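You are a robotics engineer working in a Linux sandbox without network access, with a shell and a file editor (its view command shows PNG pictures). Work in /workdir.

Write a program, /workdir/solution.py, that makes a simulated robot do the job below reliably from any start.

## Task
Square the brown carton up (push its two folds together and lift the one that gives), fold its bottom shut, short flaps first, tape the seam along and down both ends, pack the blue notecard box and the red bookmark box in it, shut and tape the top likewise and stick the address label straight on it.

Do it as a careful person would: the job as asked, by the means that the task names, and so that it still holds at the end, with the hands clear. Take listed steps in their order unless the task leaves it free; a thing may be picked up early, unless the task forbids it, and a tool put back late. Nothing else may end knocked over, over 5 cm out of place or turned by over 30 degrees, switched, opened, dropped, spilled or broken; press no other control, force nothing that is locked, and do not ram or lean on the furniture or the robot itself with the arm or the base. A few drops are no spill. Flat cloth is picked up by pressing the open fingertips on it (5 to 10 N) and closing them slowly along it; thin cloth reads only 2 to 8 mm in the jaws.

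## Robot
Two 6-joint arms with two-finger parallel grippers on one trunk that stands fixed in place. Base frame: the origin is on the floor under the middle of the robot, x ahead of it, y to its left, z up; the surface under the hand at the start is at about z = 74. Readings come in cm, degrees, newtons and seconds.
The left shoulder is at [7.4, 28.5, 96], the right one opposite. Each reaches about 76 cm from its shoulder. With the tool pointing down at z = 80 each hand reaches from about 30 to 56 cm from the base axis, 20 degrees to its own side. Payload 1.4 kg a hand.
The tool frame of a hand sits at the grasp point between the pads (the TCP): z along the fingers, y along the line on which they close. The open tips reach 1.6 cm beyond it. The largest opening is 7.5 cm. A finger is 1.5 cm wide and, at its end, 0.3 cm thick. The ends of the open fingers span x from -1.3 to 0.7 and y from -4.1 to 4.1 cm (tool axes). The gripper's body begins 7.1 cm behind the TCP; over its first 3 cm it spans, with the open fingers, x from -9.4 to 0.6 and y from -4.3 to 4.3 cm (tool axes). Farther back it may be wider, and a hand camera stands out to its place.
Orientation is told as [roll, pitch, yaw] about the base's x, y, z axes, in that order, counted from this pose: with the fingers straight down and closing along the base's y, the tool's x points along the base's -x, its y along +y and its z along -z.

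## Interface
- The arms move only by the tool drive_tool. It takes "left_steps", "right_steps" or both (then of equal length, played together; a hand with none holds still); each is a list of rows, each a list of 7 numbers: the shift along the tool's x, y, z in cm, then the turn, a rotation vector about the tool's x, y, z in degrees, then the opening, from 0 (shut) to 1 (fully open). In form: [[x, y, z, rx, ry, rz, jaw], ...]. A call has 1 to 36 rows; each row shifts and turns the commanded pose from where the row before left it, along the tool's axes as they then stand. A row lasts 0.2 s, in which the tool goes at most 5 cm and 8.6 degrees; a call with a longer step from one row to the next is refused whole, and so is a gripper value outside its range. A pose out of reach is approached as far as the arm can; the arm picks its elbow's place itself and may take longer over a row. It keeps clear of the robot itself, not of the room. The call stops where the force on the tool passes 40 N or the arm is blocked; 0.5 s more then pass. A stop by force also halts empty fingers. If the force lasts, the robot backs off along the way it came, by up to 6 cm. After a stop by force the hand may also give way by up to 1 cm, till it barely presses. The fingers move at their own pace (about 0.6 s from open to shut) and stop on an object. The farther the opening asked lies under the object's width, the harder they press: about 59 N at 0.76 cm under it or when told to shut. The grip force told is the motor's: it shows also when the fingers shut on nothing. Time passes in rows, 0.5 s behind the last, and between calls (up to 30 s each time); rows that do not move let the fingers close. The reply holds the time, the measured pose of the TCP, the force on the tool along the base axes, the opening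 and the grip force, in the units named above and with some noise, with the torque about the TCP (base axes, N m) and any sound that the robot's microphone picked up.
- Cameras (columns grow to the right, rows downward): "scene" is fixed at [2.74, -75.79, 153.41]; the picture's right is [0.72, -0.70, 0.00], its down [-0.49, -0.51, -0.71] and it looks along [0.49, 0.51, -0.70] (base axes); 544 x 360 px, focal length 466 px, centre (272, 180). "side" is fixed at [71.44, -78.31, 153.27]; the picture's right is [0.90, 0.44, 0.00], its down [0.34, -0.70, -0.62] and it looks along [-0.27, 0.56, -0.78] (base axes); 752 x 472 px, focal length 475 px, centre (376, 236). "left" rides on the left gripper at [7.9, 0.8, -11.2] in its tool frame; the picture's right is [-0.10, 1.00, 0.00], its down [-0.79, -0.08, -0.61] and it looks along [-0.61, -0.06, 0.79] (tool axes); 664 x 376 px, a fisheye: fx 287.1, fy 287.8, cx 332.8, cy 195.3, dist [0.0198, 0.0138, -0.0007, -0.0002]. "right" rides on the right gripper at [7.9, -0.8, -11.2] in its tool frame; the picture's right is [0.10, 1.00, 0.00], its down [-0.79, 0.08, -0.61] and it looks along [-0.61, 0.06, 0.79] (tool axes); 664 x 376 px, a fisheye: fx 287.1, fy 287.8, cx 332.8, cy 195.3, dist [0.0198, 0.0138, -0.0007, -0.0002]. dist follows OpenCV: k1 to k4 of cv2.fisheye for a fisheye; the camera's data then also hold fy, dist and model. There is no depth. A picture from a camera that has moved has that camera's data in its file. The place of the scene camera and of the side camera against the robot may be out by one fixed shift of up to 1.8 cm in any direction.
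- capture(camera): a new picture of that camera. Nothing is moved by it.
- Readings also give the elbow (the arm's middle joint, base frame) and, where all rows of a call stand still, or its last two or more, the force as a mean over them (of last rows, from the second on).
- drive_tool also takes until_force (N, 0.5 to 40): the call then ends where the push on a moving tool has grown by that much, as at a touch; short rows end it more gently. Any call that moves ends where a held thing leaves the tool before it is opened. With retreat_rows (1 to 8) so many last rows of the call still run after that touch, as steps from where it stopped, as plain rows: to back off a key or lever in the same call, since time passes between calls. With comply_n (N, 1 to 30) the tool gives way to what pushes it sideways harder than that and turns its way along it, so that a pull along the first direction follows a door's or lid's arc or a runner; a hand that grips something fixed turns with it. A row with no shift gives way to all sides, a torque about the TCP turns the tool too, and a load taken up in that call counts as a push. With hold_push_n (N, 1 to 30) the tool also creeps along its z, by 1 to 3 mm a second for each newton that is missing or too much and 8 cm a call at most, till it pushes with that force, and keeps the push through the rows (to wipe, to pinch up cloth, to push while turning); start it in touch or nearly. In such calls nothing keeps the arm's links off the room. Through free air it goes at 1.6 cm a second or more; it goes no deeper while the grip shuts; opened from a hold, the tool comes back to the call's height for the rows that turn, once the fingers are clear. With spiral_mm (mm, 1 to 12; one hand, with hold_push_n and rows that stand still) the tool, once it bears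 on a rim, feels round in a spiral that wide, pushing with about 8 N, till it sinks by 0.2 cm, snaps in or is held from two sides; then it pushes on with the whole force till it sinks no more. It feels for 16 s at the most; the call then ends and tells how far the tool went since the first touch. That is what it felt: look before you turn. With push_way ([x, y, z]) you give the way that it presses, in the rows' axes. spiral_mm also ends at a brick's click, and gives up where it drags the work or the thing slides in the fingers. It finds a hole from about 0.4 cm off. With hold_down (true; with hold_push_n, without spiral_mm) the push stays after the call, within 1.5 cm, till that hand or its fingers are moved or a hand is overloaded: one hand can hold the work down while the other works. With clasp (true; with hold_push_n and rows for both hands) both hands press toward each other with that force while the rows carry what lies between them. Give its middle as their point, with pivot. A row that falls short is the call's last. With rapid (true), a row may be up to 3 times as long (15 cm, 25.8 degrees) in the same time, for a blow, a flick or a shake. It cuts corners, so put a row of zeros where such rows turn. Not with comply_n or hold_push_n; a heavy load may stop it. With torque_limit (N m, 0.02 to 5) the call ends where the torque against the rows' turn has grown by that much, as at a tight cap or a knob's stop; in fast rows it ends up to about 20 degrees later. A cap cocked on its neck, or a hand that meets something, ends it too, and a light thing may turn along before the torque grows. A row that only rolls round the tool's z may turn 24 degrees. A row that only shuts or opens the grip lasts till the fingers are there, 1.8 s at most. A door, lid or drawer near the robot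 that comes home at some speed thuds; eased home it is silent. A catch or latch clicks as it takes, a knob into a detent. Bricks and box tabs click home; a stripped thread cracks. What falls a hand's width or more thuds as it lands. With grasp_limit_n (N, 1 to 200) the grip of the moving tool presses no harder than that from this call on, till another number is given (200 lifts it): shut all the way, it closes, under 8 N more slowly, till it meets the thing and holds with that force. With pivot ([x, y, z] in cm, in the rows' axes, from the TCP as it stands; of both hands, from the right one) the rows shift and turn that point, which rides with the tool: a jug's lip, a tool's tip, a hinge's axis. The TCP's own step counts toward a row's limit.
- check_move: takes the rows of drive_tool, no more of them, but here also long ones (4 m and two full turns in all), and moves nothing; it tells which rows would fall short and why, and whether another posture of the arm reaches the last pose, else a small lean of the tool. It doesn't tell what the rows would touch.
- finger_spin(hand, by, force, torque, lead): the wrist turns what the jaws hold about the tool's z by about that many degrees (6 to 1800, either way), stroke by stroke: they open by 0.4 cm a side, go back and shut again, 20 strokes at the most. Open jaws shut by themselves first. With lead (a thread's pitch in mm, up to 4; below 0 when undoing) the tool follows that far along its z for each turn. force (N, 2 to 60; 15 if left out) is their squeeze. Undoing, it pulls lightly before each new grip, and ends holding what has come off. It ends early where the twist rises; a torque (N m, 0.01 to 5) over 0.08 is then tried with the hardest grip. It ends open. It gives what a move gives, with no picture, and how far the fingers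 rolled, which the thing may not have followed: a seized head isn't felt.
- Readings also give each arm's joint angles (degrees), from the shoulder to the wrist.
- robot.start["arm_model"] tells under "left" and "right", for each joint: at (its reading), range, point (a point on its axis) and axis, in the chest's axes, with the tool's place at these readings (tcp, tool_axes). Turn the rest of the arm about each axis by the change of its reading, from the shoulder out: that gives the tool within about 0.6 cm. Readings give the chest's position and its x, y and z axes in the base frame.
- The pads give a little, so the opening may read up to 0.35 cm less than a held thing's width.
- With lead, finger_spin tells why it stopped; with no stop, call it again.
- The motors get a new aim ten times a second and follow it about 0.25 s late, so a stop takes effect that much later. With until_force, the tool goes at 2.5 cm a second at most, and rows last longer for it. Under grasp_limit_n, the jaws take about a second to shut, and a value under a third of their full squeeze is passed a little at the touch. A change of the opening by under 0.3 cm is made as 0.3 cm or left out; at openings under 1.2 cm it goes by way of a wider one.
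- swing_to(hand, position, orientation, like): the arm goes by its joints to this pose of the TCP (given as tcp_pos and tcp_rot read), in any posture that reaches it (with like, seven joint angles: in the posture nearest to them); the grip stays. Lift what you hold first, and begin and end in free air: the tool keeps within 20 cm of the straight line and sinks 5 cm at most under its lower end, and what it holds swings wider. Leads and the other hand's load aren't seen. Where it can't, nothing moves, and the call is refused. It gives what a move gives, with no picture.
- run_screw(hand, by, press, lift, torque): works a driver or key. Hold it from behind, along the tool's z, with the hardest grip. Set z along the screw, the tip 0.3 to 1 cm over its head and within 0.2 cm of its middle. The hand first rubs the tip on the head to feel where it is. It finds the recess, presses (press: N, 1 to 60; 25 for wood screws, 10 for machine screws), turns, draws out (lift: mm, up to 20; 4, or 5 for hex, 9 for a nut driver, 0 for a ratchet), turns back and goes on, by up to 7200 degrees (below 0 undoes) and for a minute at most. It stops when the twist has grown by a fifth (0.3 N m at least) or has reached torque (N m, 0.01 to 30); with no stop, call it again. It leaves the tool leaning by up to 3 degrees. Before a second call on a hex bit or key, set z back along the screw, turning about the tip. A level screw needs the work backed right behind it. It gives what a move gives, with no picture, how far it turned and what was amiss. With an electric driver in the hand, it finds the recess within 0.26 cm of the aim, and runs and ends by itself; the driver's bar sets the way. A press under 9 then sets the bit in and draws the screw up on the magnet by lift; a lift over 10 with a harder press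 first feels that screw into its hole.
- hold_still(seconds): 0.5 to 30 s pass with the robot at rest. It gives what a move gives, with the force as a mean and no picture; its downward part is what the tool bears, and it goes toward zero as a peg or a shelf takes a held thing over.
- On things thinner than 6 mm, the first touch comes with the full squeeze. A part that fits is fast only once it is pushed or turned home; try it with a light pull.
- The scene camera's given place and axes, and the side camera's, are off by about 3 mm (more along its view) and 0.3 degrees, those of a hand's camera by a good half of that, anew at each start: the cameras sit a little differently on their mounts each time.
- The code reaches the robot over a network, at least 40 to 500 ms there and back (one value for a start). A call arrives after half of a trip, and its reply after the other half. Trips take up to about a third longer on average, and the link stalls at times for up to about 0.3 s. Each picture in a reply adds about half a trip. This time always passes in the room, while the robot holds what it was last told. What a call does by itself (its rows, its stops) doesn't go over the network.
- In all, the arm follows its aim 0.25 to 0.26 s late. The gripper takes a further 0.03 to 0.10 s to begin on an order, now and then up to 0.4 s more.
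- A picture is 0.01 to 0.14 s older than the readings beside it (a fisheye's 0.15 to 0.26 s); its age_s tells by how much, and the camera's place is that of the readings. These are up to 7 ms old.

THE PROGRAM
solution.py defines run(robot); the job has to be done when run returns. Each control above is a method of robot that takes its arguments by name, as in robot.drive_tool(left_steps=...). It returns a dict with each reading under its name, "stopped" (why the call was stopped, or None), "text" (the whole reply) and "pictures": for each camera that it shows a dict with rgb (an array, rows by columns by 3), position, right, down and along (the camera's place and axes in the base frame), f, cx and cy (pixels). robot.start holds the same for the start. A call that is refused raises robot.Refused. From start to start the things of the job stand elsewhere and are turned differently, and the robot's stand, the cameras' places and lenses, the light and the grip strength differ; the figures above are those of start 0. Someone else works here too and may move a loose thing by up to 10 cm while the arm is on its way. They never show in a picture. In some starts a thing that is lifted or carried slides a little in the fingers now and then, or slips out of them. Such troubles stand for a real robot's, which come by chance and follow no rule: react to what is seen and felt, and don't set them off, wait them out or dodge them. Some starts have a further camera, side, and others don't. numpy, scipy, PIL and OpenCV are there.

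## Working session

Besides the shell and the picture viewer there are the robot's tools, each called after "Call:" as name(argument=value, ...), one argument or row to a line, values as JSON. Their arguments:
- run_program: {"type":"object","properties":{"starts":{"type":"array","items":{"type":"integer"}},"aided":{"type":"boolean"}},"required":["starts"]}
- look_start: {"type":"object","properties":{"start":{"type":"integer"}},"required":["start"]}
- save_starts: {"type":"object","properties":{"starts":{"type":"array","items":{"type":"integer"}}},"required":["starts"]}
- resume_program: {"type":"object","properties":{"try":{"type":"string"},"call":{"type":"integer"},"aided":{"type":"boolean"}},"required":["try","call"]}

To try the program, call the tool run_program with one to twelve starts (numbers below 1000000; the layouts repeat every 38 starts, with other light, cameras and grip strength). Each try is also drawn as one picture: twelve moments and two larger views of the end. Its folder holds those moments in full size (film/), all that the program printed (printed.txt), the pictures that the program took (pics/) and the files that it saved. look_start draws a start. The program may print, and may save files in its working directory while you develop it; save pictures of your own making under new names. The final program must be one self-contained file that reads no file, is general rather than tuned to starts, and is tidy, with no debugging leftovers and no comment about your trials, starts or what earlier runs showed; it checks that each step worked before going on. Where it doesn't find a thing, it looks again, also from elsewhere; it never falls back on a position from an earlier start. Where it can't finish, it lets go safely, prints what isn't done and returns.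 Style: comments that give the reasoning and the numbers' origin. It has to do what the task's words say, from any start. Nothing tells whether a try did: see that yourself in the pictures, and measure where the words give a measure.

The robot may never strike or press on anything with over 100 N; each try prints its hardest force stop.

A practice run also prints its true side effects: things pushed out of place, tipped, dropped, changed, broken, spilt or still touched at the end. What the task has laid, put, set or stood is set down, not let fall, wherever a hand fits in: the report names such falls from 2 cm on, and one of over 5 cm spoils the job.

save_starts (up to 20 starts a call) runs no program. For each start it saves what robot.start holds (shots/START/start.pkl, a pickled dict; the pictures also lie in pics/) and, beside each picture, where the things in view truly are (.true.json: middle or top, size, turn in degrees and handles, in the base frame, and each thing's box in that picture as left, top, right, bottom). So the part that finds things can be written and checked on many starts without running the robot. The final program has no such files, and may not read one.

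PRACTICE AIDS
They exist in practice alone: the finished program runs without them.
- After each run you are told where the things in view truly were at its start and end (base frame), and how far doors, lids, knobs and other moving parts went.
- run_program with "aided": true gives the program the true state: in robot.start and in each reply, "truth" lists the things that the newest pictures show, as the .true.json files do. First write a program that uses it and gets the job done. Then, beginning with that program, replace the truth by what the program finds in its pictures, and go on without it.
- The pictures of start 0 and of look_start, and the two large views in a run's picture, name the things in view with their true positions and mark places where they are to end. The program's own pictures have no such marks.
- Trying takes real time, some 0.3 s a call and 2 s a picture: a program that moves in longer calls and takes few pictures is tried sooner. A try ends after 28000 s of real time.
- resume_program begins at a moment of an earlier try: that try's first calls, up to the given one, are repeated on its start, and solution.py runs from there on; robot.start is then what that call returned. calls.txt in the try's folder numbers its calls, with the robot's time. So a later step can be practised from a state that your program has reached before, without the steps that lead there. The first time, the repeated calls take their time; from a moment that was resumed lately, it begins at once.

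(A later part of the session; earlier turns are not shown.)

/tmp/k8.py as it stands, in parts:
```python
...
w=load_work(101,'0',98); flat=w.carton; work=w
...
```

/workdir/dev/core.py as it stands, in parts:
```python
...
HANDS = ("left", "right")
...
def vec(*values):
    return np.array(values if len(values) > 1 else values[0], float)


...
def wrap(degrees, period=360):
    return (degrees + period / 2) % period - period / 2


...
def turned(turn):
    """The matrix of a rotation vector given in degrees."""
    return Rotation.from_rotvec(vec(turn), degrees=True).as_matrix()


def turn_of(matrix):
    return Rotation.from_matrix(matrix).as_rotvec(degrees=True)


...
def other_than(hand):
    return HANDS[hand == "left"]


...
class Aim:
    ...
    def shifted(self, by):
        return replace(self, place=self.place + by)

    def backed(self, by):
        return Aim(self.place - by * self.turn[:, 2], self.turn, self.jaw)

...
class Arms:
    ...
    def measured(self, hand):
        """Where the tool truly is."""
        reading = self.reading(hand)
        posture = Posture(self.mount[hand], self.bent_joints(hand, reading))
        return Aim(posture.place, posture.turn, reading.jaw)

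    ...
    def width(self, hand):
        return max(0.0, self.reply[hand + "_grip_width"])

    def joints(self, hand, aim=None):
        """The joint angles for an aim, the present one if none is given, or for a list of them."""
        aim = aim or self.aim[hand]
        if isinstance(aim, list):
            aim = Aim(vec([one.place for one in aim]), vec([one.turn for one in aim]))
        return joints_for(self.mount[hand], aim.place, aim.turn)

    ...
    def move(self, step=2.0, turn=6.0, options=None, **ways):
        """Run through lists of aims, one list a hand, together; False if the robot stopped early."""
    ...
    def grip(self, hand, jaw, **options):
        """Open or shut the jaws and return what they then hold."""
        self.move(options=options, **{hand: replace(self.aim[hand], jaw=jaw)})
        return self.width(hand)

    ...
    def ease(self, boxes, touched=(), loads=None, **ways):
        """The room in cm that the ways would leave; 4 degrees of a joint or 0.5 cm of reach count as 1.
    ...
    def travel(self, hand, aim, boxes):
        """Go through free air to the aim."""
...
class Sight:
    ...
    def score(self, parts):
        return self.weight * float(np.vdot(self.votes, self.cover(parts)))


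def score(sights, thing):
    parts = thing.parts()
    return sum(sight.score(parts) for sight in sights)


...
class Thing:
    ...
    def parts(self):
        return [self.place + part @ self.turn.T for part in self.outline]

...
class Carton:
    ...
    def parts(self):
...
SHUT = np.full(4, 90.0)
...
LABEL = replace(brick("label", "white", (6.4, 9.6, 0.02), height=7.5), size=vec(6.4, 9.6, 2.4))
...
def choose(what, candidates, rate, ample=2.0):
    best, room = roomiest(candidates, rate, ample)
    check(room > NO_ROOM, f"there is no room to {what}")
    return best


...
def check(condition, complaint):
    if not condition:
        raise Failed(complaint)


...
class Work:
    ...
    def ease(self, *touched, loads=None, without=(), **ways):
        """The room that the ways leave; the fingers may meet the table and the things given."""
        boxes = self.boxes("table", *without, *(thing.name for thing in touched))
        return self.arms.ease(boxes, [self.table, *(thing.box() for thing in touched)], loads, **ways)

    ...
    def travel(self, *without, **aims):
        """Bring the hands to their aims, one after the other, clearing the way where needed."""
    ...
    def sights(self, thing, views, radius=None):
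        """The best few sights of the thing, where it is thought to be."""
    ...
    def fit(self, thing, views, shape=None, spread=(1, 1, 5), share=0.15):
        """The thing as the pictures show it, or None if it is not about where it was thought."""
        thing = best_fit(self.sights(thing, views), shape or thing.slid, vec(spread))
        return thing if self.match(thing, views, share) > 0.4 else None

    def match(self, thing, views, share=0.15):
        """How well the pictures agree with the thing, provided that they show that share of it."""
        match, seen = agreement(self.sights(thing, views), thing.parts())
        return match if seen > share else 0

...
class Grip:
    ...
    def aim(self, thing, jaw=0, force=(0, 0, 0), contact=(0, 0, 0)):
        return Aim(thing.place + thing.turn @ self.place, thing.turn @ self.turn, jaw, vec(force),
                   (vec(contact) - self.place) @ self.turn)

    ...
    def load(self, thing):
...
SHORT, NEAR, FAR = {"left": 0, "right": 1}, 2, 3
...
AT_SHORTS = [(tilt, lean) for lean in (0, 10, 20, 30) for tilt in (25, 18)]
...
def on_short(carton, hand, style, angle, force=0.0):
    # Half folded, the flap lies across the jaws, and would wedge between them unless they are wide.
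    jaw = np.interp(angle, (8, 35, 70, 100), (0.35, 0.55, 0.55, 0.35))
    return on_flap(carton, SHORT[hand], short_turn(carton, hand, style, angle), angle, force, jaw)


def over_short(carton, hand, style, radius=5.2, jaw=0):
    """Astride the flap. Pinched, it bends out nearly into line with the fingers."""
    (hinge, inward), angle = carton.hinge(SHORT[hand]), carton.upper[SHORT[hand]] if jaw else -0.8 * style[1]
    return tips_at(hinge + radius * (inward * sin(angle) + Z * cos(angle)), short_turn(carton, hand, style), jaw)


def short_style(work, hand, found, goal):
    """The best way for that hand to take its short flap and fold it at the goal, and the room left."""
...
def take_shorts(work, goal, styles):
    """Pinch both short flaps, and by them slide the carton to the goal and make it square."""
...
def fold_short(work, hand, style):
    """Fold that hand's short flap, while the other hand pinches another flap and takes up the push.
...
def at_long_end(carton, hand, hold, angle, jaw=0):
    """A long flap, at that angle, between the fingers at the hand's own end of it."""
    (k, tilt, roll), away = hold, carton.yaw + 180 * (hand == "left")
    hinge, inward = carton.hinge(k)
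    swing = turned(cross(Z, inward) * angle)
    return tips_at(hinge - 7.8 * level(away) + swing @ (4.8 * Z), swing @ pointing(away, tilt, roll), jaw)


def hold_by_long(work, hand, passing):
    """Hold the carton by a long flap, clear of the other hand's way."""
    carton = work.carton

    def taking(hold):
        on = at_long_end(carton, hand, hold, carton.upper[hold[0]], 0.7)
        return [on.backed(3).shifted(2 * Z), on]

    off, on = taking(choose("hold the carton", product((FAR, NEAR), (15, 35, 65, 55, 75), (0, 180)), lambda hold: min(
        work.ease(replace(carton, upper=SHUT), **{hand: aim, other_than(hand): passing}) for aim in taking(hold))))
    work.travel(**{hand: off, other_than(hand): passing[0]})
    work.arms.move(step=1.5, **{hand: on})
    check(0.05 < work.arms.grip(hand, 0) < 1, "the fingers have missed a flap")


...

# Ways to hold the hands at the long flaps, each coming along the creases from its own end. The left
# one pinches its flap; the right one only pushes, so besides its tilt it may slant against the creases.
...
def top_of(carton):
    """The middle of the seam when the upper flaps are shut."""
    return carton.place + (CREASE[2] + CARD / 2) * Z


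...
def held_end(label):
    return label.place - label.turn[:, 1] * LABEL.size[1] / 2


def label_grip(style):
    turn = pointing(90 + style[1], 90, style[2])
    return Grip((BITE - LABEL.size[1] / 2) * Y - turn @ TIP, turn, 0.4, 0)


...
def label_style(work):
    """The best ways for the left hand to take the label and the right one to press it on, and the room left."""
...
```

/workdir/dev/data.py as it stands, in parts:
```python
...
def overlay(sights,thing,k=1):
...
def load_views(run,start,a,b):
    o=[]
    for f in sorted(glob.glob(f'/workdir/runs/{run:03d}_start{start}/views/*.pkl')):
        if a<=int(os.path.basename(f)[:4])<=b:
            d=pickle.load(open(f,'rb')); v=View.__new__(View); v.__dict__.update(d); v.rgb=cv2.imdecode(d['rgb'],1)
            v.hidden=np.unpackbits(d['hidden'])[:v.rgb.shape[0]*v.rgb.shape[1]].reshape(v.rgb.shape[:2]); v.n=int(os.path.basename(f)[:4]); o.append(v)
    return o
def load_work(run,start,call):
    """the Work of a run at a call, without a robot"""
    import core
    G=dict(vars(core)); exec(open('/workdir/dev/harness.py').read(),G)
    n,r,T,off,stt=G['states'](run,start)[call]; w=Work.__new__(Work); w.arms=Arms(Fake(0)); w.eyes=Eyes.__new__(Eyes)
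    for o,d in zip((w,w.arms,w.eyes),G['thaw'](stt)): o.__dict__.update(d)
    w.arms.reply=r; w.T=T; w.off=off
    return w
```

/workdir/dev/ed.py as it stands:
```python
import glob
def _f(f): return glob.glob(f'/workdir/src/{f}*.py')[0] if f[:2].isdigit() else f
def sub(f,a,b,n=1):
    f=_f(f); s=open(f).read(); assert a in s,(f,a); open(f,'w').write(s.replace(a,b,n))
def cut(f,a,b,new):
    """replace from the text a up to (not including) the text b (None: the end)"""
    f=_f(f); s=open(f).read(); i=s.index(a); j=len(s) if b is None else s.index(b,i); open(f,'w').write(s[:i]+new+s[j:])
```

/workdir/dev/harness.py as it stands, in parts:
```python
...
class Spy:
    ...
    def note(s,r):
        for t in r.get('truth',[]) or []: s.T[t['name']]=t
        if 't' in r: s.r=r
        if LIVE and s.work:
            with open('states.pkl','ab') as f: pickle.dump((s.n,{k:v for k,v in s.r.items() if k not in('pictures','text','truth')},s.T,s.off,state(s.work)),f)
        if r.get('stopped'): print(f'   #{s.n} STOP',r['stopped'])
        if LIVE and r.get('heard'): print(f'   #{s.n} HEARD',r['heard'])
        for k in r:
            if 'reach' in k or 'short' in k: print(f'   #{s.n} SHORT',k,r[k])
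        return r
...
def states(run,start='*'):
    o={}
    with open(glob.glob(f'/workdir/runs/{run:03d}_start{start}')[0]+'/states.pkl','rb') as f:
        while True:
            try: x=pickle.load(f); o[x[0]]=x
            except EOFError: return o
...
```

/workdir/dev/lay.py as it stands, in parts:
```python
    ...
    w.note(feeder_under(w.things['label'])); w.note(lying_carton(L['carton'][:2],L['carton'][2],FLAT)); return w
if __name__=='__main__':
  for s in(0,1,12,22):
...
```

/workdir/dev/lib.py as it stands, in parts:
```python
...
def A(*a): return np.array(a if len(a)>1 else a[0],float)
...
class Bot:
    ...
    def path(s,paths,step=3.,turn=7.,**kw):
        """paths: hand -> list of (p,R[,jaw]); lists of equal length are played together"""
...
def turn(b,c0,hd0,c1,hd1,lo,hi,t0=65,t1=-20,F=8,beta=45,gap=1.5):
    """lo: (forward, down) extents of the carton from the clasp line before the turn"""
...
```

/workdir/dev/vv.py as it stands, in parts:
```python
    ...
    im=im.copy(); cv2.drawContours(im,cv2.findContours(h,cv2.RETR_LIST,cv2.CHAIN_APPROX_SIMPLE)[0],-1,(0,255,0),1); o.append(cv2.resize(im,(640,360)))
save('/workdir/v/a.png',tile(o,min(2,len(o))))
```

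```bash
cd /workdir && PYTHONPATH=dev python3 - <<'E'
from ed import *
cut('65','def hold_by_long','# Ways to hold the hands at the long flaps','''def hold_by_flap(work, hand, passing):
    """Hold the carton by a flap that still stands, clear of the other hand's way."""
    carton = work.carton
    ons = (at_long_end(carton, hand, hold, carton.upper[hold[0]], 0.7)
           for hold in product((FAR, NEAR), (15, 35, 65, 55, 75), (0, 180)))
    ways = [[on.backed(3).shifted(2 * Z), on] for on in ons]
    if carton.upper[SHORT[hand]] < 20:
        ways += [[over_short(carton, hand, style, radius, 0.7) for radius in (9, 5.2)] for style in AT_SHORTS]
    off, on = choose("hold the carton", ways, lambda way: (
        work.ease(replace(carton, upper=SHUT), **{hand: aim, other_than(hand): passing}) for aim in way))
    work.travel(**{hand: off, other_than(hand): passing[0]})
    work.arms.move(step=1.5, **{hand: on})
    check(0.05 < work.arms.grip(hand, 0) < 1, "the fingers have missed a flap")


def short_way(carton, hand, style):
    way = [on_short(carton, hand, style, angle) for angle in (carton.upper[SHORT[hand]] - 10, 70, 137)]
    return [way[0].shifted(5 * Z), *way]


def fold_shorts(work, goal):
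    """Fold the short flaps in, unless they are. The first one then keeps the tube square for the second."""
    if work.carton.upper[:2].max() < 20:
        styles = {hand: short_style(work, hand, work.carton, replace(goal, corner=90))[0] for hand in HANDS}
        take_shorts(work, goal, styles)
        fold_short(work, "left", styles["left"])
    for hand in HANDS:
        carton = work.carton
        if carton.upper[SHORT[hand]] < 65:
            style = choose("fold a short flap", AT_SHORTS,
                           lambda style: work.ease(replace(carton, upper=SHUT), **{hand: short_way(carton, hand, style)}))
            way = short_way(carton, hand, style)
            hold_by_flap(work, other_than(hand), way)
            work.arms.move(step=1.5, **{hand: way[1]})
            fold_short(work, hand, style)


''')
E
cat src/80_label.py; ./lg 104:108 | tail -12; grep -n "==" runs/104_start108/log.txt | tail -6
```

```text
# ---------------------------------------------------------------- the label

# The label sticks 2.3 cm out of its feeder; the fingertips take this much of that.
BITE = 1.4
# Ways to pinch it: how steeply the fingers come down, their slant in its plane, and the roll.
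AT_LABEL = list(product((35, 45), (-25, 0, -50, -70, 25), (90, -90)))
# As the leaflet shows it: the label's middle lies this far from the seam, on the near flap.
BESIDE_SEAM = 3.5


def label_from(end, towards, pitch):
    """The label with its held end at a point, running towards a heading and dipping by the pitch."""
    turn = turned(Z * (towards - 90)) @ turned(-X * pitch)
    return replace(LABEL, place=end + turn[:, 1] * LABEL.size[1] / 2, turn=turn)


def held_end(label):
    return label.place - label.turn[:, 1] * LABEL.size[1] / 2


def label_grip(style):
    turn = pointing(90 + style[1], 90, style[2])
    return Grip((BITE - LABEL.size[1] / 2) * Y - turn @ TIP, turn, 0.4, 0)


def peeling(label, style):
    """Aims for: before the label and astride it; pinching it and peeling it up off the feeder.

    Its first 3.2 cm bend up into line with the fingers, so the hand rises as they shut.
    """
    grip, pitch, towards = label_grip(style), style[0], wrap(label.yaw + 90, 180)
    end = label.place - LABEL.size[1] / 2 * level(towards)
    steps = ((BITE * sin(pitch), 0), (3.2 * sin(pitch), 3.2 - 3.2 * cos(pitch)), (4, 0.8), (7, 2), (12, 2))
    astride, *lifted = (grip.aim(label_from(end + up * Z + ahead * level(towards), towards, pitch))
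                        for up, ahead in steps)
    astride.jaw = grip.opening
    return [astride.shifted(-4 * level(towards + style[1])), astride], lifted


def sticking(carton, grip, up, jaw=0):
    """The label's held end that far over its place. The label slopes, so its far end lands 0.7 cm short."""
    end = top_of(carton) + carton.turn @ vec(LABEL.size[1] / 2 - 0.7, BESIDE_SEAM, up)
    return grip.aim(label_from(end, carton.yaw + 180, 35), jaw)


def dabbing(carton, slant, along, across=0.0, force=0.0, up=0.0):
    """The right fingertips, 3 cm apart, on the label."""
    point = top_of(carton) + carton.turn @ vec(along, BESIDE_SEAM + across, up)
    return tips_at(point, pointing(carton.yaw + slant, 30), 0.4, -force * Z)


def label_style(work):
    """The best ways for the left hand to take the label and the right one to press it on, and the room left."""
    carton, label = work.carton, work.things[LABEL.name]

    def rate(choice):
        style, slant = choice
        yield work.ease(work.things[FEEDER.name], label, left=chain(*peeling(label, style)))
        yield work.ease(carton, left=[sticking(carton, label_grip(style), up) for up in (12, 2)],
                        right=dabbing(carton, slant, -3))

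    return roomiest(product(AT_LABEL, (-20, -40)), rate)


def label_in_hand(work, grip):
    """The grip as the cameras show it. The label may have turned between the pads, and it droops a little."""
    tool = work.arms.measured("left")
    held = grip.held(LABEL, tool)

    def bent(change):
        turn = held.turn @ turned(Z * change[2]) @ turned(-X * (6 + change[3]))
        return replace(held, place=held_end(held) + held.turn @ (*change[:2], 0) + turn[:, 1] * LABEL.size[1] / 2, turn=turn)

    views = work.look_at("right", held.place, 25, facing=held.turn[:, 2]) + work.picture(*work.eyes.fixed)
    found = work.fit(held, views, bent, (0.4, 0.4, 3, 4))
    if not found:
        check(not work.fit(work.things[LABEL.name], views), "the fingers have missed the label")
        return grip
    turn = axes(held.turn[:, 2], found.turn[:, 0])
    return grip.showing(replace(held, place=held_end(found) + turn[:, 1] * LABEL.size[1] / 2, turn=turn), tool)


def within_reach(work, grip):
    """The grip, allowing for a little twist of the label where the wrist would else be at its limit."""
    def twisted(angle):
        turn = turned(Y * angle)
        return replace(grip, place=turn @ grip.place, turn=turn @ grip.turn)

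    return choose("bring the label down", map(twisted, (0, 3, -3, 6, -6, 10, -10)),
                  lambda one: slack(work.arms.joints("left", [sticking(work.carton, one, up) for up in (3, 2)])).min() - 1,
                  ample=3)


def clear_feeder(work):
    """Drag the carton, where needed, to where the label can be taken and brought to it."""
    def rate(goal):
        yield work.over_table(goal.box().corners()) + 2
        yield work.passage(sliding(work.carton, goal))
        yield label_style(work.supposing(goal))[1]

    for enough in (0.8, 0.4, 0):
        if (now := label_style(work)[1]) > enough:
            return
        spots = product(work.edge + np.arange(8, 28, 3), range(-34, -8, 4), (work.carton.yaw, 115, 100))
        goal, room = best_place(work.carton, spots, rate)
        if room > now + 0.4:
            attempt(work, drag, goal)
            work.inspect()


def stick_label(work):
    arms = work.arms
    label = work.things[LABEL.name]
    work.note(feeder_under(work.find(label, work.look_at("left", label.place, 25) + work.picture(*work.eyes.fixed))))
    clear_feeder(work)
    carton, ((style, slant), room) = work.carton, label_style(work)
    check(room > NO_ROOM, "there is no room to take the label")
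    (before, astride), (pinched, *lifted) = peeling(work.things[LABEL.name], style)
    work.rest("right")
    work.travel(left=before)
    arms.move(step=1, left=astride)
    arms.move(step=0.4, left=pinched)
    arms.move(step=1, left=lifted)
    # It hangs 7 cm below the fingers and its glue must touch nothing on the way.
    grip = label_grip(style)
    arms.load["left"] = replace(grip.load(LABEL), weight=0)
    carry(work, "left", LABEL.name, [lifted[-1].towards(sticking(carton, grip, 14), k) for k in np.linspace(0, 1, 12)])
    arms.load["left"] = Load()
    grip = within_reach(work, label_in_hand(work, grip))
    # The far end lands first and is pressed on; the held end then slides off the lower finger.
    arms.move(step=1, left=sticking(carton, grip, 3))
    work.travel(LABEL.name, right=dabbing(carton, slant, -3, up=5))
    arms.move(step=1, right=[dabbing(carton, slant, -3, force=force) for force in (0, 6)])
    arms.move(step=1, left=sticking(carton, grip, 2))
    arms.grip("left", 0.25)
    arms.move(step=1, left=sticking(carton, grip, 3.2, 0.25).shifted(4 * level(carton.yaw)))
    del work.things[LABEL.name]


def press_label(work):
    """The pads grip so well that a wipe would drag the carton along, so the label is dabbed down."""
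    arms, carton, spots = work.arms, work.carton, np.linspace(-3.8, 3.8, 6)
    work.rest("left")
    arms.move(step=1, right=replace(arms.aim["right"], force=np.zeros(3)).shifted(3 * Z))
    slant = choose("press the label on", (-20, -40, -60, -80),
                   lambda slant: work.ease(carton, right=[dabbing(carton, slant, along) for along in spots]))
    work.travel(right=dabbing(carton, slant, spots[0], up=3))
    for along in spots:
        arms.move(step=1, right=[dabbing(carton, slant, along, up=1.5), dabbing(carton, slant, along, force=6)])
        arms.move(step=1, right=dabbing(carton, slant, along, up=1.5))
    arms.move(right=dabbing(carton, slant, spots[-1], up=6))


def check_label(work):
    carton = work.inspect()
    wanted = label_from(top_of(carton) + carton.turn @ vec(LABEL.size[1] / 2, BESIDE_SEAM, 0), carton.yaw + 180, 0)
    found = work.fit(wanted, work.look_at("right", wanted.place, 22) + work.picture(*work.eyes.fixed))
    check(found and alike(found, wanted, 2, 5), "the label is not seen to lie straight on the carton")
 =13@518
 #590 seen [45.1 -17.3 79.0] hd133 c87 [90 90 90 90] m0.95 | [45.0 -17.4 79.0] hd132 sh89 T:90,90,90,90
 =14@599 =15@624 =16@640 =17@658
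 #667 seen [45.0 -17.3 79.0] hd132 c87 [90 90 90 90] m0.92 | [45.0 -17.4 79.0] hd132 sh89 T:90,90,90,90
Trying again: the label is not seen to lie straight on the carton
 #688 seen [45.1 -17.2 79.0] hd132 c87 [90 90 90 90] m0.90 | [45.0 -17.4 79.0] hd132 sh89 T:90,90,90,90
Trying again: the label is not seen to lie straight on the carton
 #709 seen [45.0 -17.3 79.0] hd132 c87 [90 90 90 90] m0.92 | [45.0 -17.4 79.0] hd132 sh89 T:90,90,90,90
Trying again: the label is not seen to lie straight on the carton
 #730 seen [45.1 -17.2 79.0] hd132 c87 [90 90 90 90] m0.91 | [45.0 -17.4 79.0] hd132 sh89 T:90,90,90,90
Not done 18 checking the label: the label is not seen to lie straight on the carton #736
> label [-0.5 2.7 5.0] turn7.2 tilt0 z[83.9, 84.0]
37:== 12 close_shorts: call 488 t=1010 cpu=75
39:== 13 close_longs: call 518 t=1071 cpu=82
55:== 14 tape: call 599 t=1225 cpu=86
56:== 15 stick_label: call 624 t=1278 cpu=87
57:== 16 press_label: call 640 t=1312 cpu=87
58:== 17 return_gun: call 658 t=1336 cpu=88
```

```bash
cd /workdir && cat > /tmp/l1.py <<'E'
import sys; sys.path.insert(0,'/workdir/dev')
from data import *
run,s,a,b=int(sys.argv[1]),sys.argv[2],int(sys.argv[3]),int(sys.argv[4])
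for n in range(a,b+1):
    try: w=load_work(run,s,n)
    except KeyError: continue
    t=w.T['address label']; c=w.carton; m=w.arms.measured('left'); A=w.arms.aim['left']
    p=(vec(t['centre'])+w.off-top_of(c))@c.turn
    print(n,'label',p.round(1),'yaw-c',round(wrap(t['yaw']-c.yaw+90,180),1),'tilt',t['tilt'],t['foot_top_z'],'| tip',((m.tip-top_of(c))@c.turn).round(1),'err',(m.tip-A.tip).round(1),'rot err',(turn_of(m.turn@A.turn.T)@c.turn).round(1),'q',w.arms.joints('left',A).round(),'w',w.arms.width('left'), 'z',m.turn[:,2]@c.turn)
E
python3 /tmp/l1.py 104 108 603 628; for r in 99 100 101 102; do ./lg $r | grep "> label" | awk '{printf "%s %s %s %s %s; ", $3,$4,$5,$6,$7}'; echo; done
```

```text
603 label [  6.8 -16.5  -2.4] yaw-c 43.2 tilt 0 [81.4, 81.6] | tip [ 13.2 -13.9   7.5] err [-0.3  0.2  0.1] rot err [-0.   0.5  0.4] q [-40.  26.  92.  31.   1.  65.] w 0.0 z [-0.54 -0.08 -0.84]
604 label [  6.8 -16.5  -2.4] yaw-c 43.2 tilt 0 [81.4, 81.6] | tip [ 13.2 -13.9   7.5] err [-0.3  0.2  0.1] rot err [-0.   0.5  0.4] q [-40.  26.  92.  31.   1.  65.] w 0.0 z [-0.54 -0.08 -0.84]
605 label [  6.8 -16.5  -2.4] yaw-c 43.2 tilt 0 [81.4, 81.6] | tip [ 13.2 -13.9   7.5] err [-0.3  0.2  0.1] rot err [-0.   0.5  0.4] q [-40.  26.  92.  31.   1.  65.] w 0.0 z [-0.54 -0.08 -0.84]
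606 label [  6.8 -16.5  -2.4] yaw-c 43.2 tilt 0 [81.4, 81.6] | tip [ 13.1 -13.9   7.5] err [-0.2  0.2  0.1] rot err [-0.   0.5  0.4] q [-40.  26.  92.  31.   1.  65.] w 0.0 z [-0.54 -0.08 -0.84]
607 label [  6.8 -16.5  -2.4] yaw-c 43.2 tilt 0 [81.4, 81.6] | tip [16.4 -9.5 -5.5] err [-0.2  0.1  0.3] rot err [0.1 0.5 0.1] q [-35.  31. 125. -18.  -2. -46.] w 2.99 z [-0.67 -0.11 -0.73]
608 label [  6.8 -16.5  -2.4] yaw-c 43.2 tilt 0 [81.4, 81.6] | tip [ 13.4 -12.6  -2.2] err [-0.3  0.   0.2] rot err [-0.3  0.4 -0.1] q [ -31.   37.  136.  -51.   -2. -107.] w 2.99 z [-0.83 -0.21 -0.51]
609 label [  6.8 -16.5  -2.4] yaw-c 43.2 tilt 0 [81.4, 81.6] | tip [  9.9 -13.9  -2. ] err [-0.4  0.3  0.4] rot err [-0.3  0.5  0.2] q [ -30.   41.  125.  -44.   -2. -107.] w 2.99 z [-0.83 -0.21 -0.51]
610 label [  6.2 -17.   -1.3] yaw-c 44.2 tilt 6 [81.5, 83.7] | tip [  9.1 -14.4  -0.6] err [-0.1  0.1  0.9] rot err [-0.2  1.7  0. ] q [ -30.   40.  124.  -42.   -2. -106.] w 0.03 z [-0.84 -0.21 -0.49]
611 label [  6.  -17.4   5.6] yaw-c 44.2 tilt 42 [86.3, 92.7] | tip [  8.4 -15.5   8.4] err [-0.2  0.4 -0.3] rot err [0.3 0.1 0.3] q [ -29.   24.  117.  -19.   -3. -106.] w 0.03 z [-0.83 -0.21 -0.52]
612 label [-0.   3.2 10.8] yaw-c 1.2 tilt 42 [91.6, 97.9] | tip [ 3.3  3.1 13.7] err [0.1 0.5 0.5] rot err [0.  0.6 0.8] q [-41.  35.  86.   5. -30. -88.] w 0.03 z [-0.75  0.41 -0.51]
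613 label [-0.   3.2 10.8] yaw-c 1.2 tilt 43 [91.6, 97.9] | tip [ 3.3  3.2 13.8] err [0.  0.4 0.6] rot err [-0.   0.5  0.6] q [-41.  35.  86.   5. -30. -88.] w 0.03 z [-0.75  0.41 -0.51]
614 label [-0.   3.2 10.8] yaw-c 1.2 tilt 43 [91.6, 97.9] | tip [ 3.3  3.2 13.8] err [0.  0.4 0.6] rot err [-0.   0.5  0.6] q [-41.  35.  86.   5. -30. -88.] w 0.03 z [-0.75  0.41 -0.51]
615 label [-0.   3.2 10.8] yaw-c 1.2 tilt 43 [91.6, 97.9] | tip [ 3.3  3.2 13.8] err [0.  0.4 0.6] rot err [-0.   0.5  0.6] q [-41.  35.  86.   5. -30. -88.] w 0.03 z [-0.75  0.41 -0.51]
616 label [-0.   3.2 10.8] yaw-c 1.2 tilt 43 [91.6, 97.9] | tip [ 3.3  3.2 13.8] err [0.  0.4 0.6] rot err [-0.   0.5  0.6] q [-41.  35.  86.   5. -30. -88.] w 0.03 z [-0.75  0.41 -0.51]
617 label [-0.   3.2 10.8] yaw-c 1.2 tilt 43 [91.6, 97.9] | tip [ 3.3  3.2 13.8] err [0.  0.4 0.6] rot err [-0.   0.5  0.6] q [-41.  35.  86.   5. -30. -88.] w 0.03 z [-0.75  0.41 -0.51]
618 label [-0.   3.2 10.8] yaw-c 1.2 tilt 43 [91.6, 97.9] | tip [ 3.3  3.2 13.8] err [0.  0.4 0.6] rot err [-0.   0.5  0.6] q [-41.  35.  86.   5. -30. -88.] w 0.03 z [-0.75  0.41 -0.51]
619 label [-0.9  2.9  1.6] yaw-c 5.2 tilt 15 [84.0, 87.1] | tip [3.2 3.3 2.8] err [0.  0.1 0.5] rot err [-0.2  0.6  0.3] q [-43.  44.  98. -16. -23. -89.] w 0.03 z [-0.78  0.33 -0.53]
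620 label [-0.9  2.9  1.6] yaw-c 5.2 tilt 15 [84.0, 87.0] | tip [3.2 3.3 2.7] err [0.  0.2 0.4] rot err [-0.2  0.6  0.4] q [-43.  44.  98. -16. -23. -89.] w 0.03 z [-0.78  0.33 -0.53]
621 label [-0.8  2.9  1.6] yaw-c 5.2 tilt 17 [84.0, 87.0] | tip [3.2 3.3 2.7] err [0.  0.2 0.4] rot err [-0.1  0.5  0.4] q [-43.  44.  98. -16. -23. -89.] w 0.03 z [-0.78  0.33 -0.53]
622 label [-0.8  2.9  1.2] yaw-c 6.2 tilt 5 [84.0, 86.3] | tip [3.3 3.3 1.9] err [-0.1  0.3  0.7] rot err [0.3 0.2 0.5] q [-43.  45.  99. -18. -23. -89.] w 0.03 z [-0.78  0.33 -0.54]
623 label [-0.6  2.9  0.8] yaw-c 6.2 tilt 1 [84.0, 85.5] | tip [3.1 3.3 2. ] err [0.1 0.2 0.7] rot err [0.3 0.7 0.6] q [-43.  45.  99. -18. -23. -89.] w 1.9 z [-0.78  0.33 -0.53]
624 label [-0.5  2.9  0.1] yaw-c 6.2 tilt 1 [84.0, 84.1] | tip [7.3 3.4 2.3] err [-0.2  0.2 -0.2] rot err [-0.  -0.1  0.5] q [-43.  37. 111. -21. -23. -89.] w 1.9 z [-0.77  0.33 -0.54]
625 label [-0.5  2.9  0.1] yaw-c 6.2 tilt 1 [84.0, 84.1] | tip [ 63.5 -16.7  10.1] err [-0.2  0.3 -0.3] rot err [0.1 0.6 0.2] q [ 50. -20. 125.  75.  -0.   0.] w 1.9 z [-0.04 -0.01 -1.  ]
626 label [-0.5  2.9  0.1] yaw-c 6.2 tilt 0 [83.9, 84.0] | tip [ 63.6 -16.7  10.1] err [-0.3  0.4 -0.3] rot err [0.1 0.6 0.2] q [ 50. -20. 125.  75.  -0.   0.] w 1.9 z [-0.04 -0.01 -1.  ]
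627 label [-0.5  2.9  0.1] yaw-c 6.2 tilt 0 [83.9, 84.0] | tip [ 63.6 -16.7  10.1] err [-0.3  0.4 -0.3] rot err [0.1 0.6 0.2] q [ 50. -20. 125.  75.  -0.   0.] w 1.9 z [-0.04 -0.01 -1.  ]
628 label [-0.5  2.9  0.1] yaw-c 6.2 tilt 0 [83.9, 84.0] | tip [ 63.6 -16.7  10.1] err [-0.3  0.4 -0.3] rot err [0.1 0.6 0.2] q [ 50. -20. 125.  75.  -0.   0.] w 1.9 z [-0.04 -0.01 -1.  ]
[0.8 3.3 5.0] turn0.6 tilt0; [1.0 4.1 5.0] turn-0.8 tilt0; [0.6 3.1 5.0] turn-0.8 tilt0; [1.1 3.5 5.0] turn-1.3 tilt0; [1.0 3.6 5.0] turn-0.1 tilt0; [0.8 3.5 5.0] turn0 tilt0; [0.9 3.6 5.0] turn0.1 tilt0; [0.8 3.6 5.0] turn-0.6 tilt0; [0.6 3.4 5.0] turn0.4 tilt0; [0.5 3.4 5.0] turn0.6 tilt0; [0.9 3.7 5.0] turn-0.3 tilt0; [0.5 3.5 5.0] turn1.3 tilt0; 
[0.1 3.4 5.0] turn-0.1 tilt0; [-8.2 2.4 -5.0] turn-58.2 tilt0; [0.5 3.5 5.0] turn0.4 tilt0; [-0.5 3.5 5.0] turn3.0 tilt0; [0.4 3.8 5.0] turn1.1 tilt0; [0.1 3.3 5.0] turn1.4 tilt0; [0.7 3.9 5.0] turn0.6 tilt0; [0 3.3 5.0] turn0.5 tilt0; [0.2 3.7 5.0] turn-0.6 tilt0; [0.3 4.0 5.0] turn0 tilt0; [-0.2 3.9 5.0] turn1.4 tilt0; [0 3.2 5.0] turn0.7 tilt0; 
[26.3 -15.6 6.9] turn-35.4 tilt0; [0.1 3.8 5.0] turn0 tilt0; [0 3.6 5.0] turn0.4 tilt0; [-0.9 -31.8 -4.6] turn51.6 tilt0; [0.3 3.5 5.0] turn-1.1 tilt0; [9.1 -25.7 -4.6] turn69.2 tilt0; [0 3.6 5.0] turn0.7 tilt0; [0.1 3.9 5.0] turn0.4 tilt0; [4.1 -21.4 -4.6] turn27.0 tilt0; [0 3.7 5.0] turn-1.0 tilt0; [0.2 3.9 5.0] turn-0.2 tilt0; [-0.4 3.2 5.0] turn0 tilt0; 
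[-5.9 -28.6 -4.6] turn64.8 tilt0; [0 3.5 5.0] turn-0.2 tilt0; [18.4 -21.0 0] turn57.1 tilt0; [0.3 3.9 5.0] turn0.1 tilt0; [0.1 3.6 5.0] turn-1.1 tilt0; [0.9 3.3 5.0] turn0.1 tilt0; [0 3.5 5.0] turn1.4 tilt0; [-0.1 3.6 5.0] turn-0.9 tilt0; [0 3.5 5.0] turn0.6 tilt0; [0.1 3.3 5.0] turn-0.7 tilt0; 
```

```bash
cd /workdir && cat > /tmp/l2.py <<'E'
import sys,re,glob; sys.path.insert(0,'/workdir/dev')
from data import *
import core
G=dict(vars(core)); exec(open('/workdir/dev/harness.py').read(),G)
out=[]
for d in sorted(glob.glob('/workdir/runs/*_start*/states.pkl')):
    run=int(d.split('/')[-2][:3]); s=d.split('/')[-2].split('start')[1]
    if run<97: continue
    log=open(d.replace('states.pkl','log.txt')).read(); M={int(a):int(b) for a,b in re.findall(r'== (\d+) \w+: call (\d+)',log)}
    if 15 not in M or 14 not in M: continue
    X=G['states'](run,s); rows=[]
    for n in range(M[15]-16,M[15]+1):
        _,r,T,off,stt=X[n]; c=G['thaw'](stt)[0]['things']['carton']; t=T['address label']; p=(vec(t['centre'])+off-top_of(c))@c.turn
        rows.append((n,p,wrap(t['yaw']-c.yaw+90,180),t['tilt']))
    hov=[r for r in rows if r[1][2]>8 and abs(r[1][1]-3.5)<3]
    if not hov: print(run,s,'?'); continue
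    h=hov[-1]; e=rows[-1]; out.append((run,s,hov[0][0],h[0]))
    print(f'{run}:{s} hover {h[1].round(1)} {h[2]:.1f} t{h[3]} -> {e[1][:2].round(1)} {e[2]:.1f}',flush=True)
pickle.dump(out,open('/tmp/hover.pkl','wb'))
E
python3 /tmp/l2.py; sed -n '/^class Sight/,/^class Thing/p' src/30_shapes.py
```

```text
97:41 hover [ 0.2  3.3 10.3] 0.6 t43 -> [0.9 3.8] -0.4
97:46 hover [ 1.5  3.4 11.2] 0.8 t43 -> [1.3 3.6] 0.8
97:50 hover [ 0.6  3.7 10. ] 0.4 t43 -> [0.6 3.6] 0.4
97:55 hover [ 0.6  4.  10.5] -0.7 t42 -> [0.5 3.5] 0.3
98:38 hover [ 0.3  3.  10.6] 0.6 t43 -> [0.9 3.8] -0.4
98:40 hover [ 0.7  3.4 10.8] 0.6 t43 -> [1.3 3.8] -0.4
98:44 hover [ 0.8  3.7 10.9] 0.6 t43 -> [0.8 3.5] 0.6
98:47 hover [ 0.8  3.1 10.8] 0.0 t43 -> [1.  3.6] 0.0
98:51 hover [ 0.7  3.7 10.8] 1.0 t43 -> [1.5 3.9] 1.0
98:67 hover [ 0.2  3.5 10.6] 0.1 t43 -> [0.9 3.7] 0.1
99:10 hover [ 0.7  3.1 10.7] 0.9 t43 -> [0.9 3.2] 0.9
99:14 hover [ 1.   3.8 10.5] -0.2 t43 -> [0.9 3.9] -0.2
99:16 hover [ 0.9  3.3 10.6] 0.3 t43 -> [0.8 3.3] 0.3
99:18 hover [ 1.3  3.1 10.5] 0.7 t43 -> [1.  3.5] -0.3
99:19 hover [ 0.9  3.5 11. ] 0.9 t43 -> [1.  3.7] 0.9
99:20 hover [ 0.4  3.1 10.8] 2.1 t42 -> [0.6 3.5] 1.1
99:21 hover [ 0.9  3.6 10.1] -0.2 t43 -> [0.8 3.8] -0.2
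99:22 hover [ 0.5  3.1 10.7] 1.4 t43 -> [0.8 3.6] 0.4
99:42 hover [ 0.6  3.5 10.7] 0.6 t43 -> [0.9 3.5] 0.6
99:49 hover [ 0.9  3.  10.5] 0.7 t43 -> [0.5 3.4] -0.3
99:53 hover [ 1.1  3.8 10.5] 0.9 t42 -> [0.9 3.8] -0.1
99:83 hover [ 0.6  3.2 10.8] 1.4 t42 -> [0.6 3.6] 0.4
100:23 hover [ 0.3  3.4 10.7] 0.6 t43 -> [-0.   3.4] 0.6
100:25 hover [-0.5  3.2 10.7] 1.8 t42 -> [0.2 3.6] 0.8
100:26 hover [-0.1  3.3 10.5] 1.0 t43 -> [-0.6  3.7] 3.0
100:27 hover [ 0.4  3.1 11.1] 1.1 t43 -> [0.3 3.8] 0.1
100:28 hover [ 0.2  3.4 10.5] 1.7 t43 -> [0.1 3.4] 1.7
100:30 hover [ 0.1  3.6 10.4] 1.7 t42 -> [0.7 3.9] 0.7
100:31 hover [ 0.   3.2 10.1] 1.4 t44 -> [-0.3  3.4] 1.4
100:34 hover [-0.1  2.9 10.8] 1.0 t43 -> [0.2 3.8] -1.0
100:35 hover [-0.1  3.8 10.2] 0.5 t43 -> [0.3 4.1] 0.5
100:36 hover [-0.4  3.5 10. ] 1.8 t43 -> [-0.1  3.9] 1.8
100:37 hover [ 0.2  3.3 10.7] 0.5 t43 -> [-0.1  3.4] 0.5
101:10 hover [ 0.1  3.4 10.5] 1.0 t43 -> [-0.1  3.8] -0.0
101:12 hover [0.1 3.4 9.9] 1.3 t43 -> [0.  3.8] 0.3
101:24 hover [ 0.3  3.4 11.4] 0.5 t43 -> [0.4 3.5] -0.5
101:29 hover [ 0.4  3.3 10.6] 1.7 t43 -> [0.3 3.7] -0.3
101:31 hover [-0.4  3.6 10.3] 2.2 t43 -> [-0.1  4. ] 1.2
101:35 hover [-0.1  3.3 10.7] 1.8 t42 -> [-0.1  3.7] -0.2
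101:36 hover [ 0.2  3.3 10.3] 1.5 t43 -> [0.1 4. ] 0.5
101:5 hover [ 0.4  3.2 10.9] 1.0 t43 -> [-0.3  3.3] 0.0
102:10 hover [ 0.2  3.3 10.6] 1.5 t42 -> [0.1 3.6] -0.5
102:13 hover [ 0.1  3.5 10.6] 2.2 t43 -> [0.4 3.9] 0.2
102:24 hover [ 0.1  3.2 10.9] 0.3 t43 -> [0.  3.7] -0.7
102:25 hover [ 0.2  2.9 11.2] 1.5 t42 -> [0.5 3.3] 0.5
102:32 hover [ 0.2  3.  10.8] 0.8 t43 -> [0.  3.6] 0.8
102:48 hover [-0.1  2.8 10.9] 1.6 t42 -> [-0.1  3.5] -0.4
102:59 hover [ 0.2  3.5 10.2] 0.8 t43 -> [0.1 3.6] 0.8
102:7 hover [ 0.1  3.1 10.8] 1.4 t42 -> [0.1 3.4] 0.4
104:108 hover [-0.   3.2 10.8] 1.2 t43 -> [-0.5  2.9] 6.2
class Sight:
    """What one picture says about a thing: a cut-out around it, each pixel for it or against it."""

    def __init__(self, view, centre, radius, material, table, others=()):
        ray = centre - view.place
        far = np.linalg.norm(ray)
        slope = min(1.4, radius / np.sqrt(max(far ** 2 - radius ** 2, 1)))
        self.place, self.turn = view.place, axes(ray, view.turn[:, 0] + 1e-3)
        self.focal = min(1.3 * view.focal[0], 130 / slope)
        self.half = int(self.focal * slope)
        steps = np.arange(-self.half, self.half + 1) / self.focal
        self.rays = np.stack(np.broadcast_arrays(steps, steps[:, None], 1), axis=-1) @ self.turn.T
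        self.colours, free = view.sample(self.place + self.rays)
        for other in others:
            free &= self.cover(other.parts()) == 0
        classes = colour_classes(self.colours, view)
        votes = 2 * classes[material] - 1
        # Beyond the table the room may have any dull colour, so there only pure red proves a match.
        behind = self.place + self.rays * (TABLE - self.place[2]) / np.minimum(self.rays[..., 2:], -1e-3)
        votes = np.where((table.distance(behind) < 0.1) | (classes["pure red"] > 0.9), votes, np.minimum(votes, 0))
        self.votes = (votes * free).astype(np.float32)
        # A pixel's area at the thing, with the sharper picture counting for more.
        self.weight = far / self.focal

    def cover(self, parts):
        p = (np.concatenate(parts) - self.place) @ self.turn
        return silhouette(self.rays.shape[:2], self.half + self.focal * p[:, :2] / np.maximum(p[:, 2:], 1), parts)

    def score(self, parts):
        return self.weight * float(np.vdot(self.votes, self.cover(parts)))


def score(sights, thing):
    parts = thing.parts()
    return sum(sight.score(parts) for sight in sights)


def agreement(sights, parts):
    """From -1 to 1, how far the pixels inside the outline show the thing, and the share seen at all."""
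    masks = [sight.cover(parts) for sight in sights]
    seen = sum(s.weight * np.abs(s.votes[m > 0]).sum() for s, m in zip(sights, masks))
    whole = sum(s.weight * m.sum() for s, m in zip(sights, masks))
    return sum(sight.score(parts) for sight in sights) / (seen + 1), seen / (whole + 1)


def best_fit(sights, shape, spread):
    """The changes to a shape, expected to be about as large as spread, that suit the pictures best.

    An evolution strategy: try a cloud of changes, then move and reshape the cloud towards the best.
    """
    random, size = np.random.default_rng(0), len(spread)
    middle, cloud = np.zeros(size), np.eye(size)
    for _ in range(14 + 2 * size):
        tries = random.multivariate_normal(middle, cloud, 16 + 4 * size)
        scores = [score(sights, shape(one * spread)) - 0.5 * one @ one for one in tries]
        best = tries[np.argsort(scores)[-4 - size:]] - middle
        middle, cloud = middle + best.mean(axis=0), 0.4 * cloud + 0.6 * best.T @ best / len(best)
    return shape(middle * spread)


def block(x, y, z):
    """The corners of a block between those limits."""
    return vec([(a, b, c) for a in x for b in y for c in z])


def drum(x, y, z, radius):
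    return vec([(x + radius * cos(a), y + radius * sin(a), c) for a in range(0, 360, 20) for c in z])


@dataclass
class Thing:
```

```bash
cd /workdir && cat > /tmp/l3.py <<'E'
import sys; sys.path.insert(0,'/workdir/dev')
from data import *
def case(run,s,a,b):
    w=load_work(run,s,b); V=load_views(run,s,a,b+1); style=label_style(w)[0][0]; grip=label_grip(style)
    tool=w.arms.measured('left'); held=grip.held(LABEL,tool); C=[]
    def bent(change):
        C.append(change)
        turn = held.turn @ turned(Z * change[2]) @ turned(-X * (6 + change[3]))
        return replace(held, place=held_end(held) + held.turn @ (*change[:2], 0) + turn[:, 1] * LABEL.size[1] / 2, turn=turn)
    return w,V,held,bent,C
if __name__=='__main__':
    o=[]
    for run,s,a,b in pickle.load(open('/tmp/hover.pkl','rb')):
        if f'{run}:{s}' not in sys.argv[1:]: continue
        w,V,held,bent,C=case(run,s,a,b); S=w.sights(held,V); f=w.fit(held,V,bent,(0.4,0.4,3,4)); print(run,s,len(V),C[-1],w.match(f,V),[round(x.score(f.parts()),1) for x in S],[round(x.score(bent(np.zeros(4)).parts()),1) for x in S])
        r=overlay(S,f,1.1); o.append(np.hstack(r+[r[0]*0]*(6-len(r))))
    cv2.imwrite('/workdir/v/a.png',np.vstack(o)[...,::-1])
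E
python3 /tmp/l3.py 104:108 100:26 102:32 102:48
```

```text
100 26 3 [-0.49  0.02 -1.19 -4.61] 0.8313809427459434 [np.float64(410.6), np.float64(130.4), np.float64(-0.1)] [np.float64(293.7), np.float64(55.9), np.float64(0.0)]
102 32 2 [-0.35  0.26  1.    0.95] 0.9495840071186886 [np.float64(420.7), np.float64(0.0)] [np.float64(357.2), np.float64(0.0)]
102 48 2 [-0.16  0.49  2.16  1.97] 0.9395498001613088 [np.float64(421.6), np.float64(282.3)] [np.float64(384.1), np.float64(239.3)]
104 108 3 [-0.02  0.1  -4.78 -8.83] 0.6771084501414287 [np.float64(389.2), np.float64(61.0), np.float64(0.0)] [np.float64(338.7), np.float64(-8.5), np.float64(0.0)]
```

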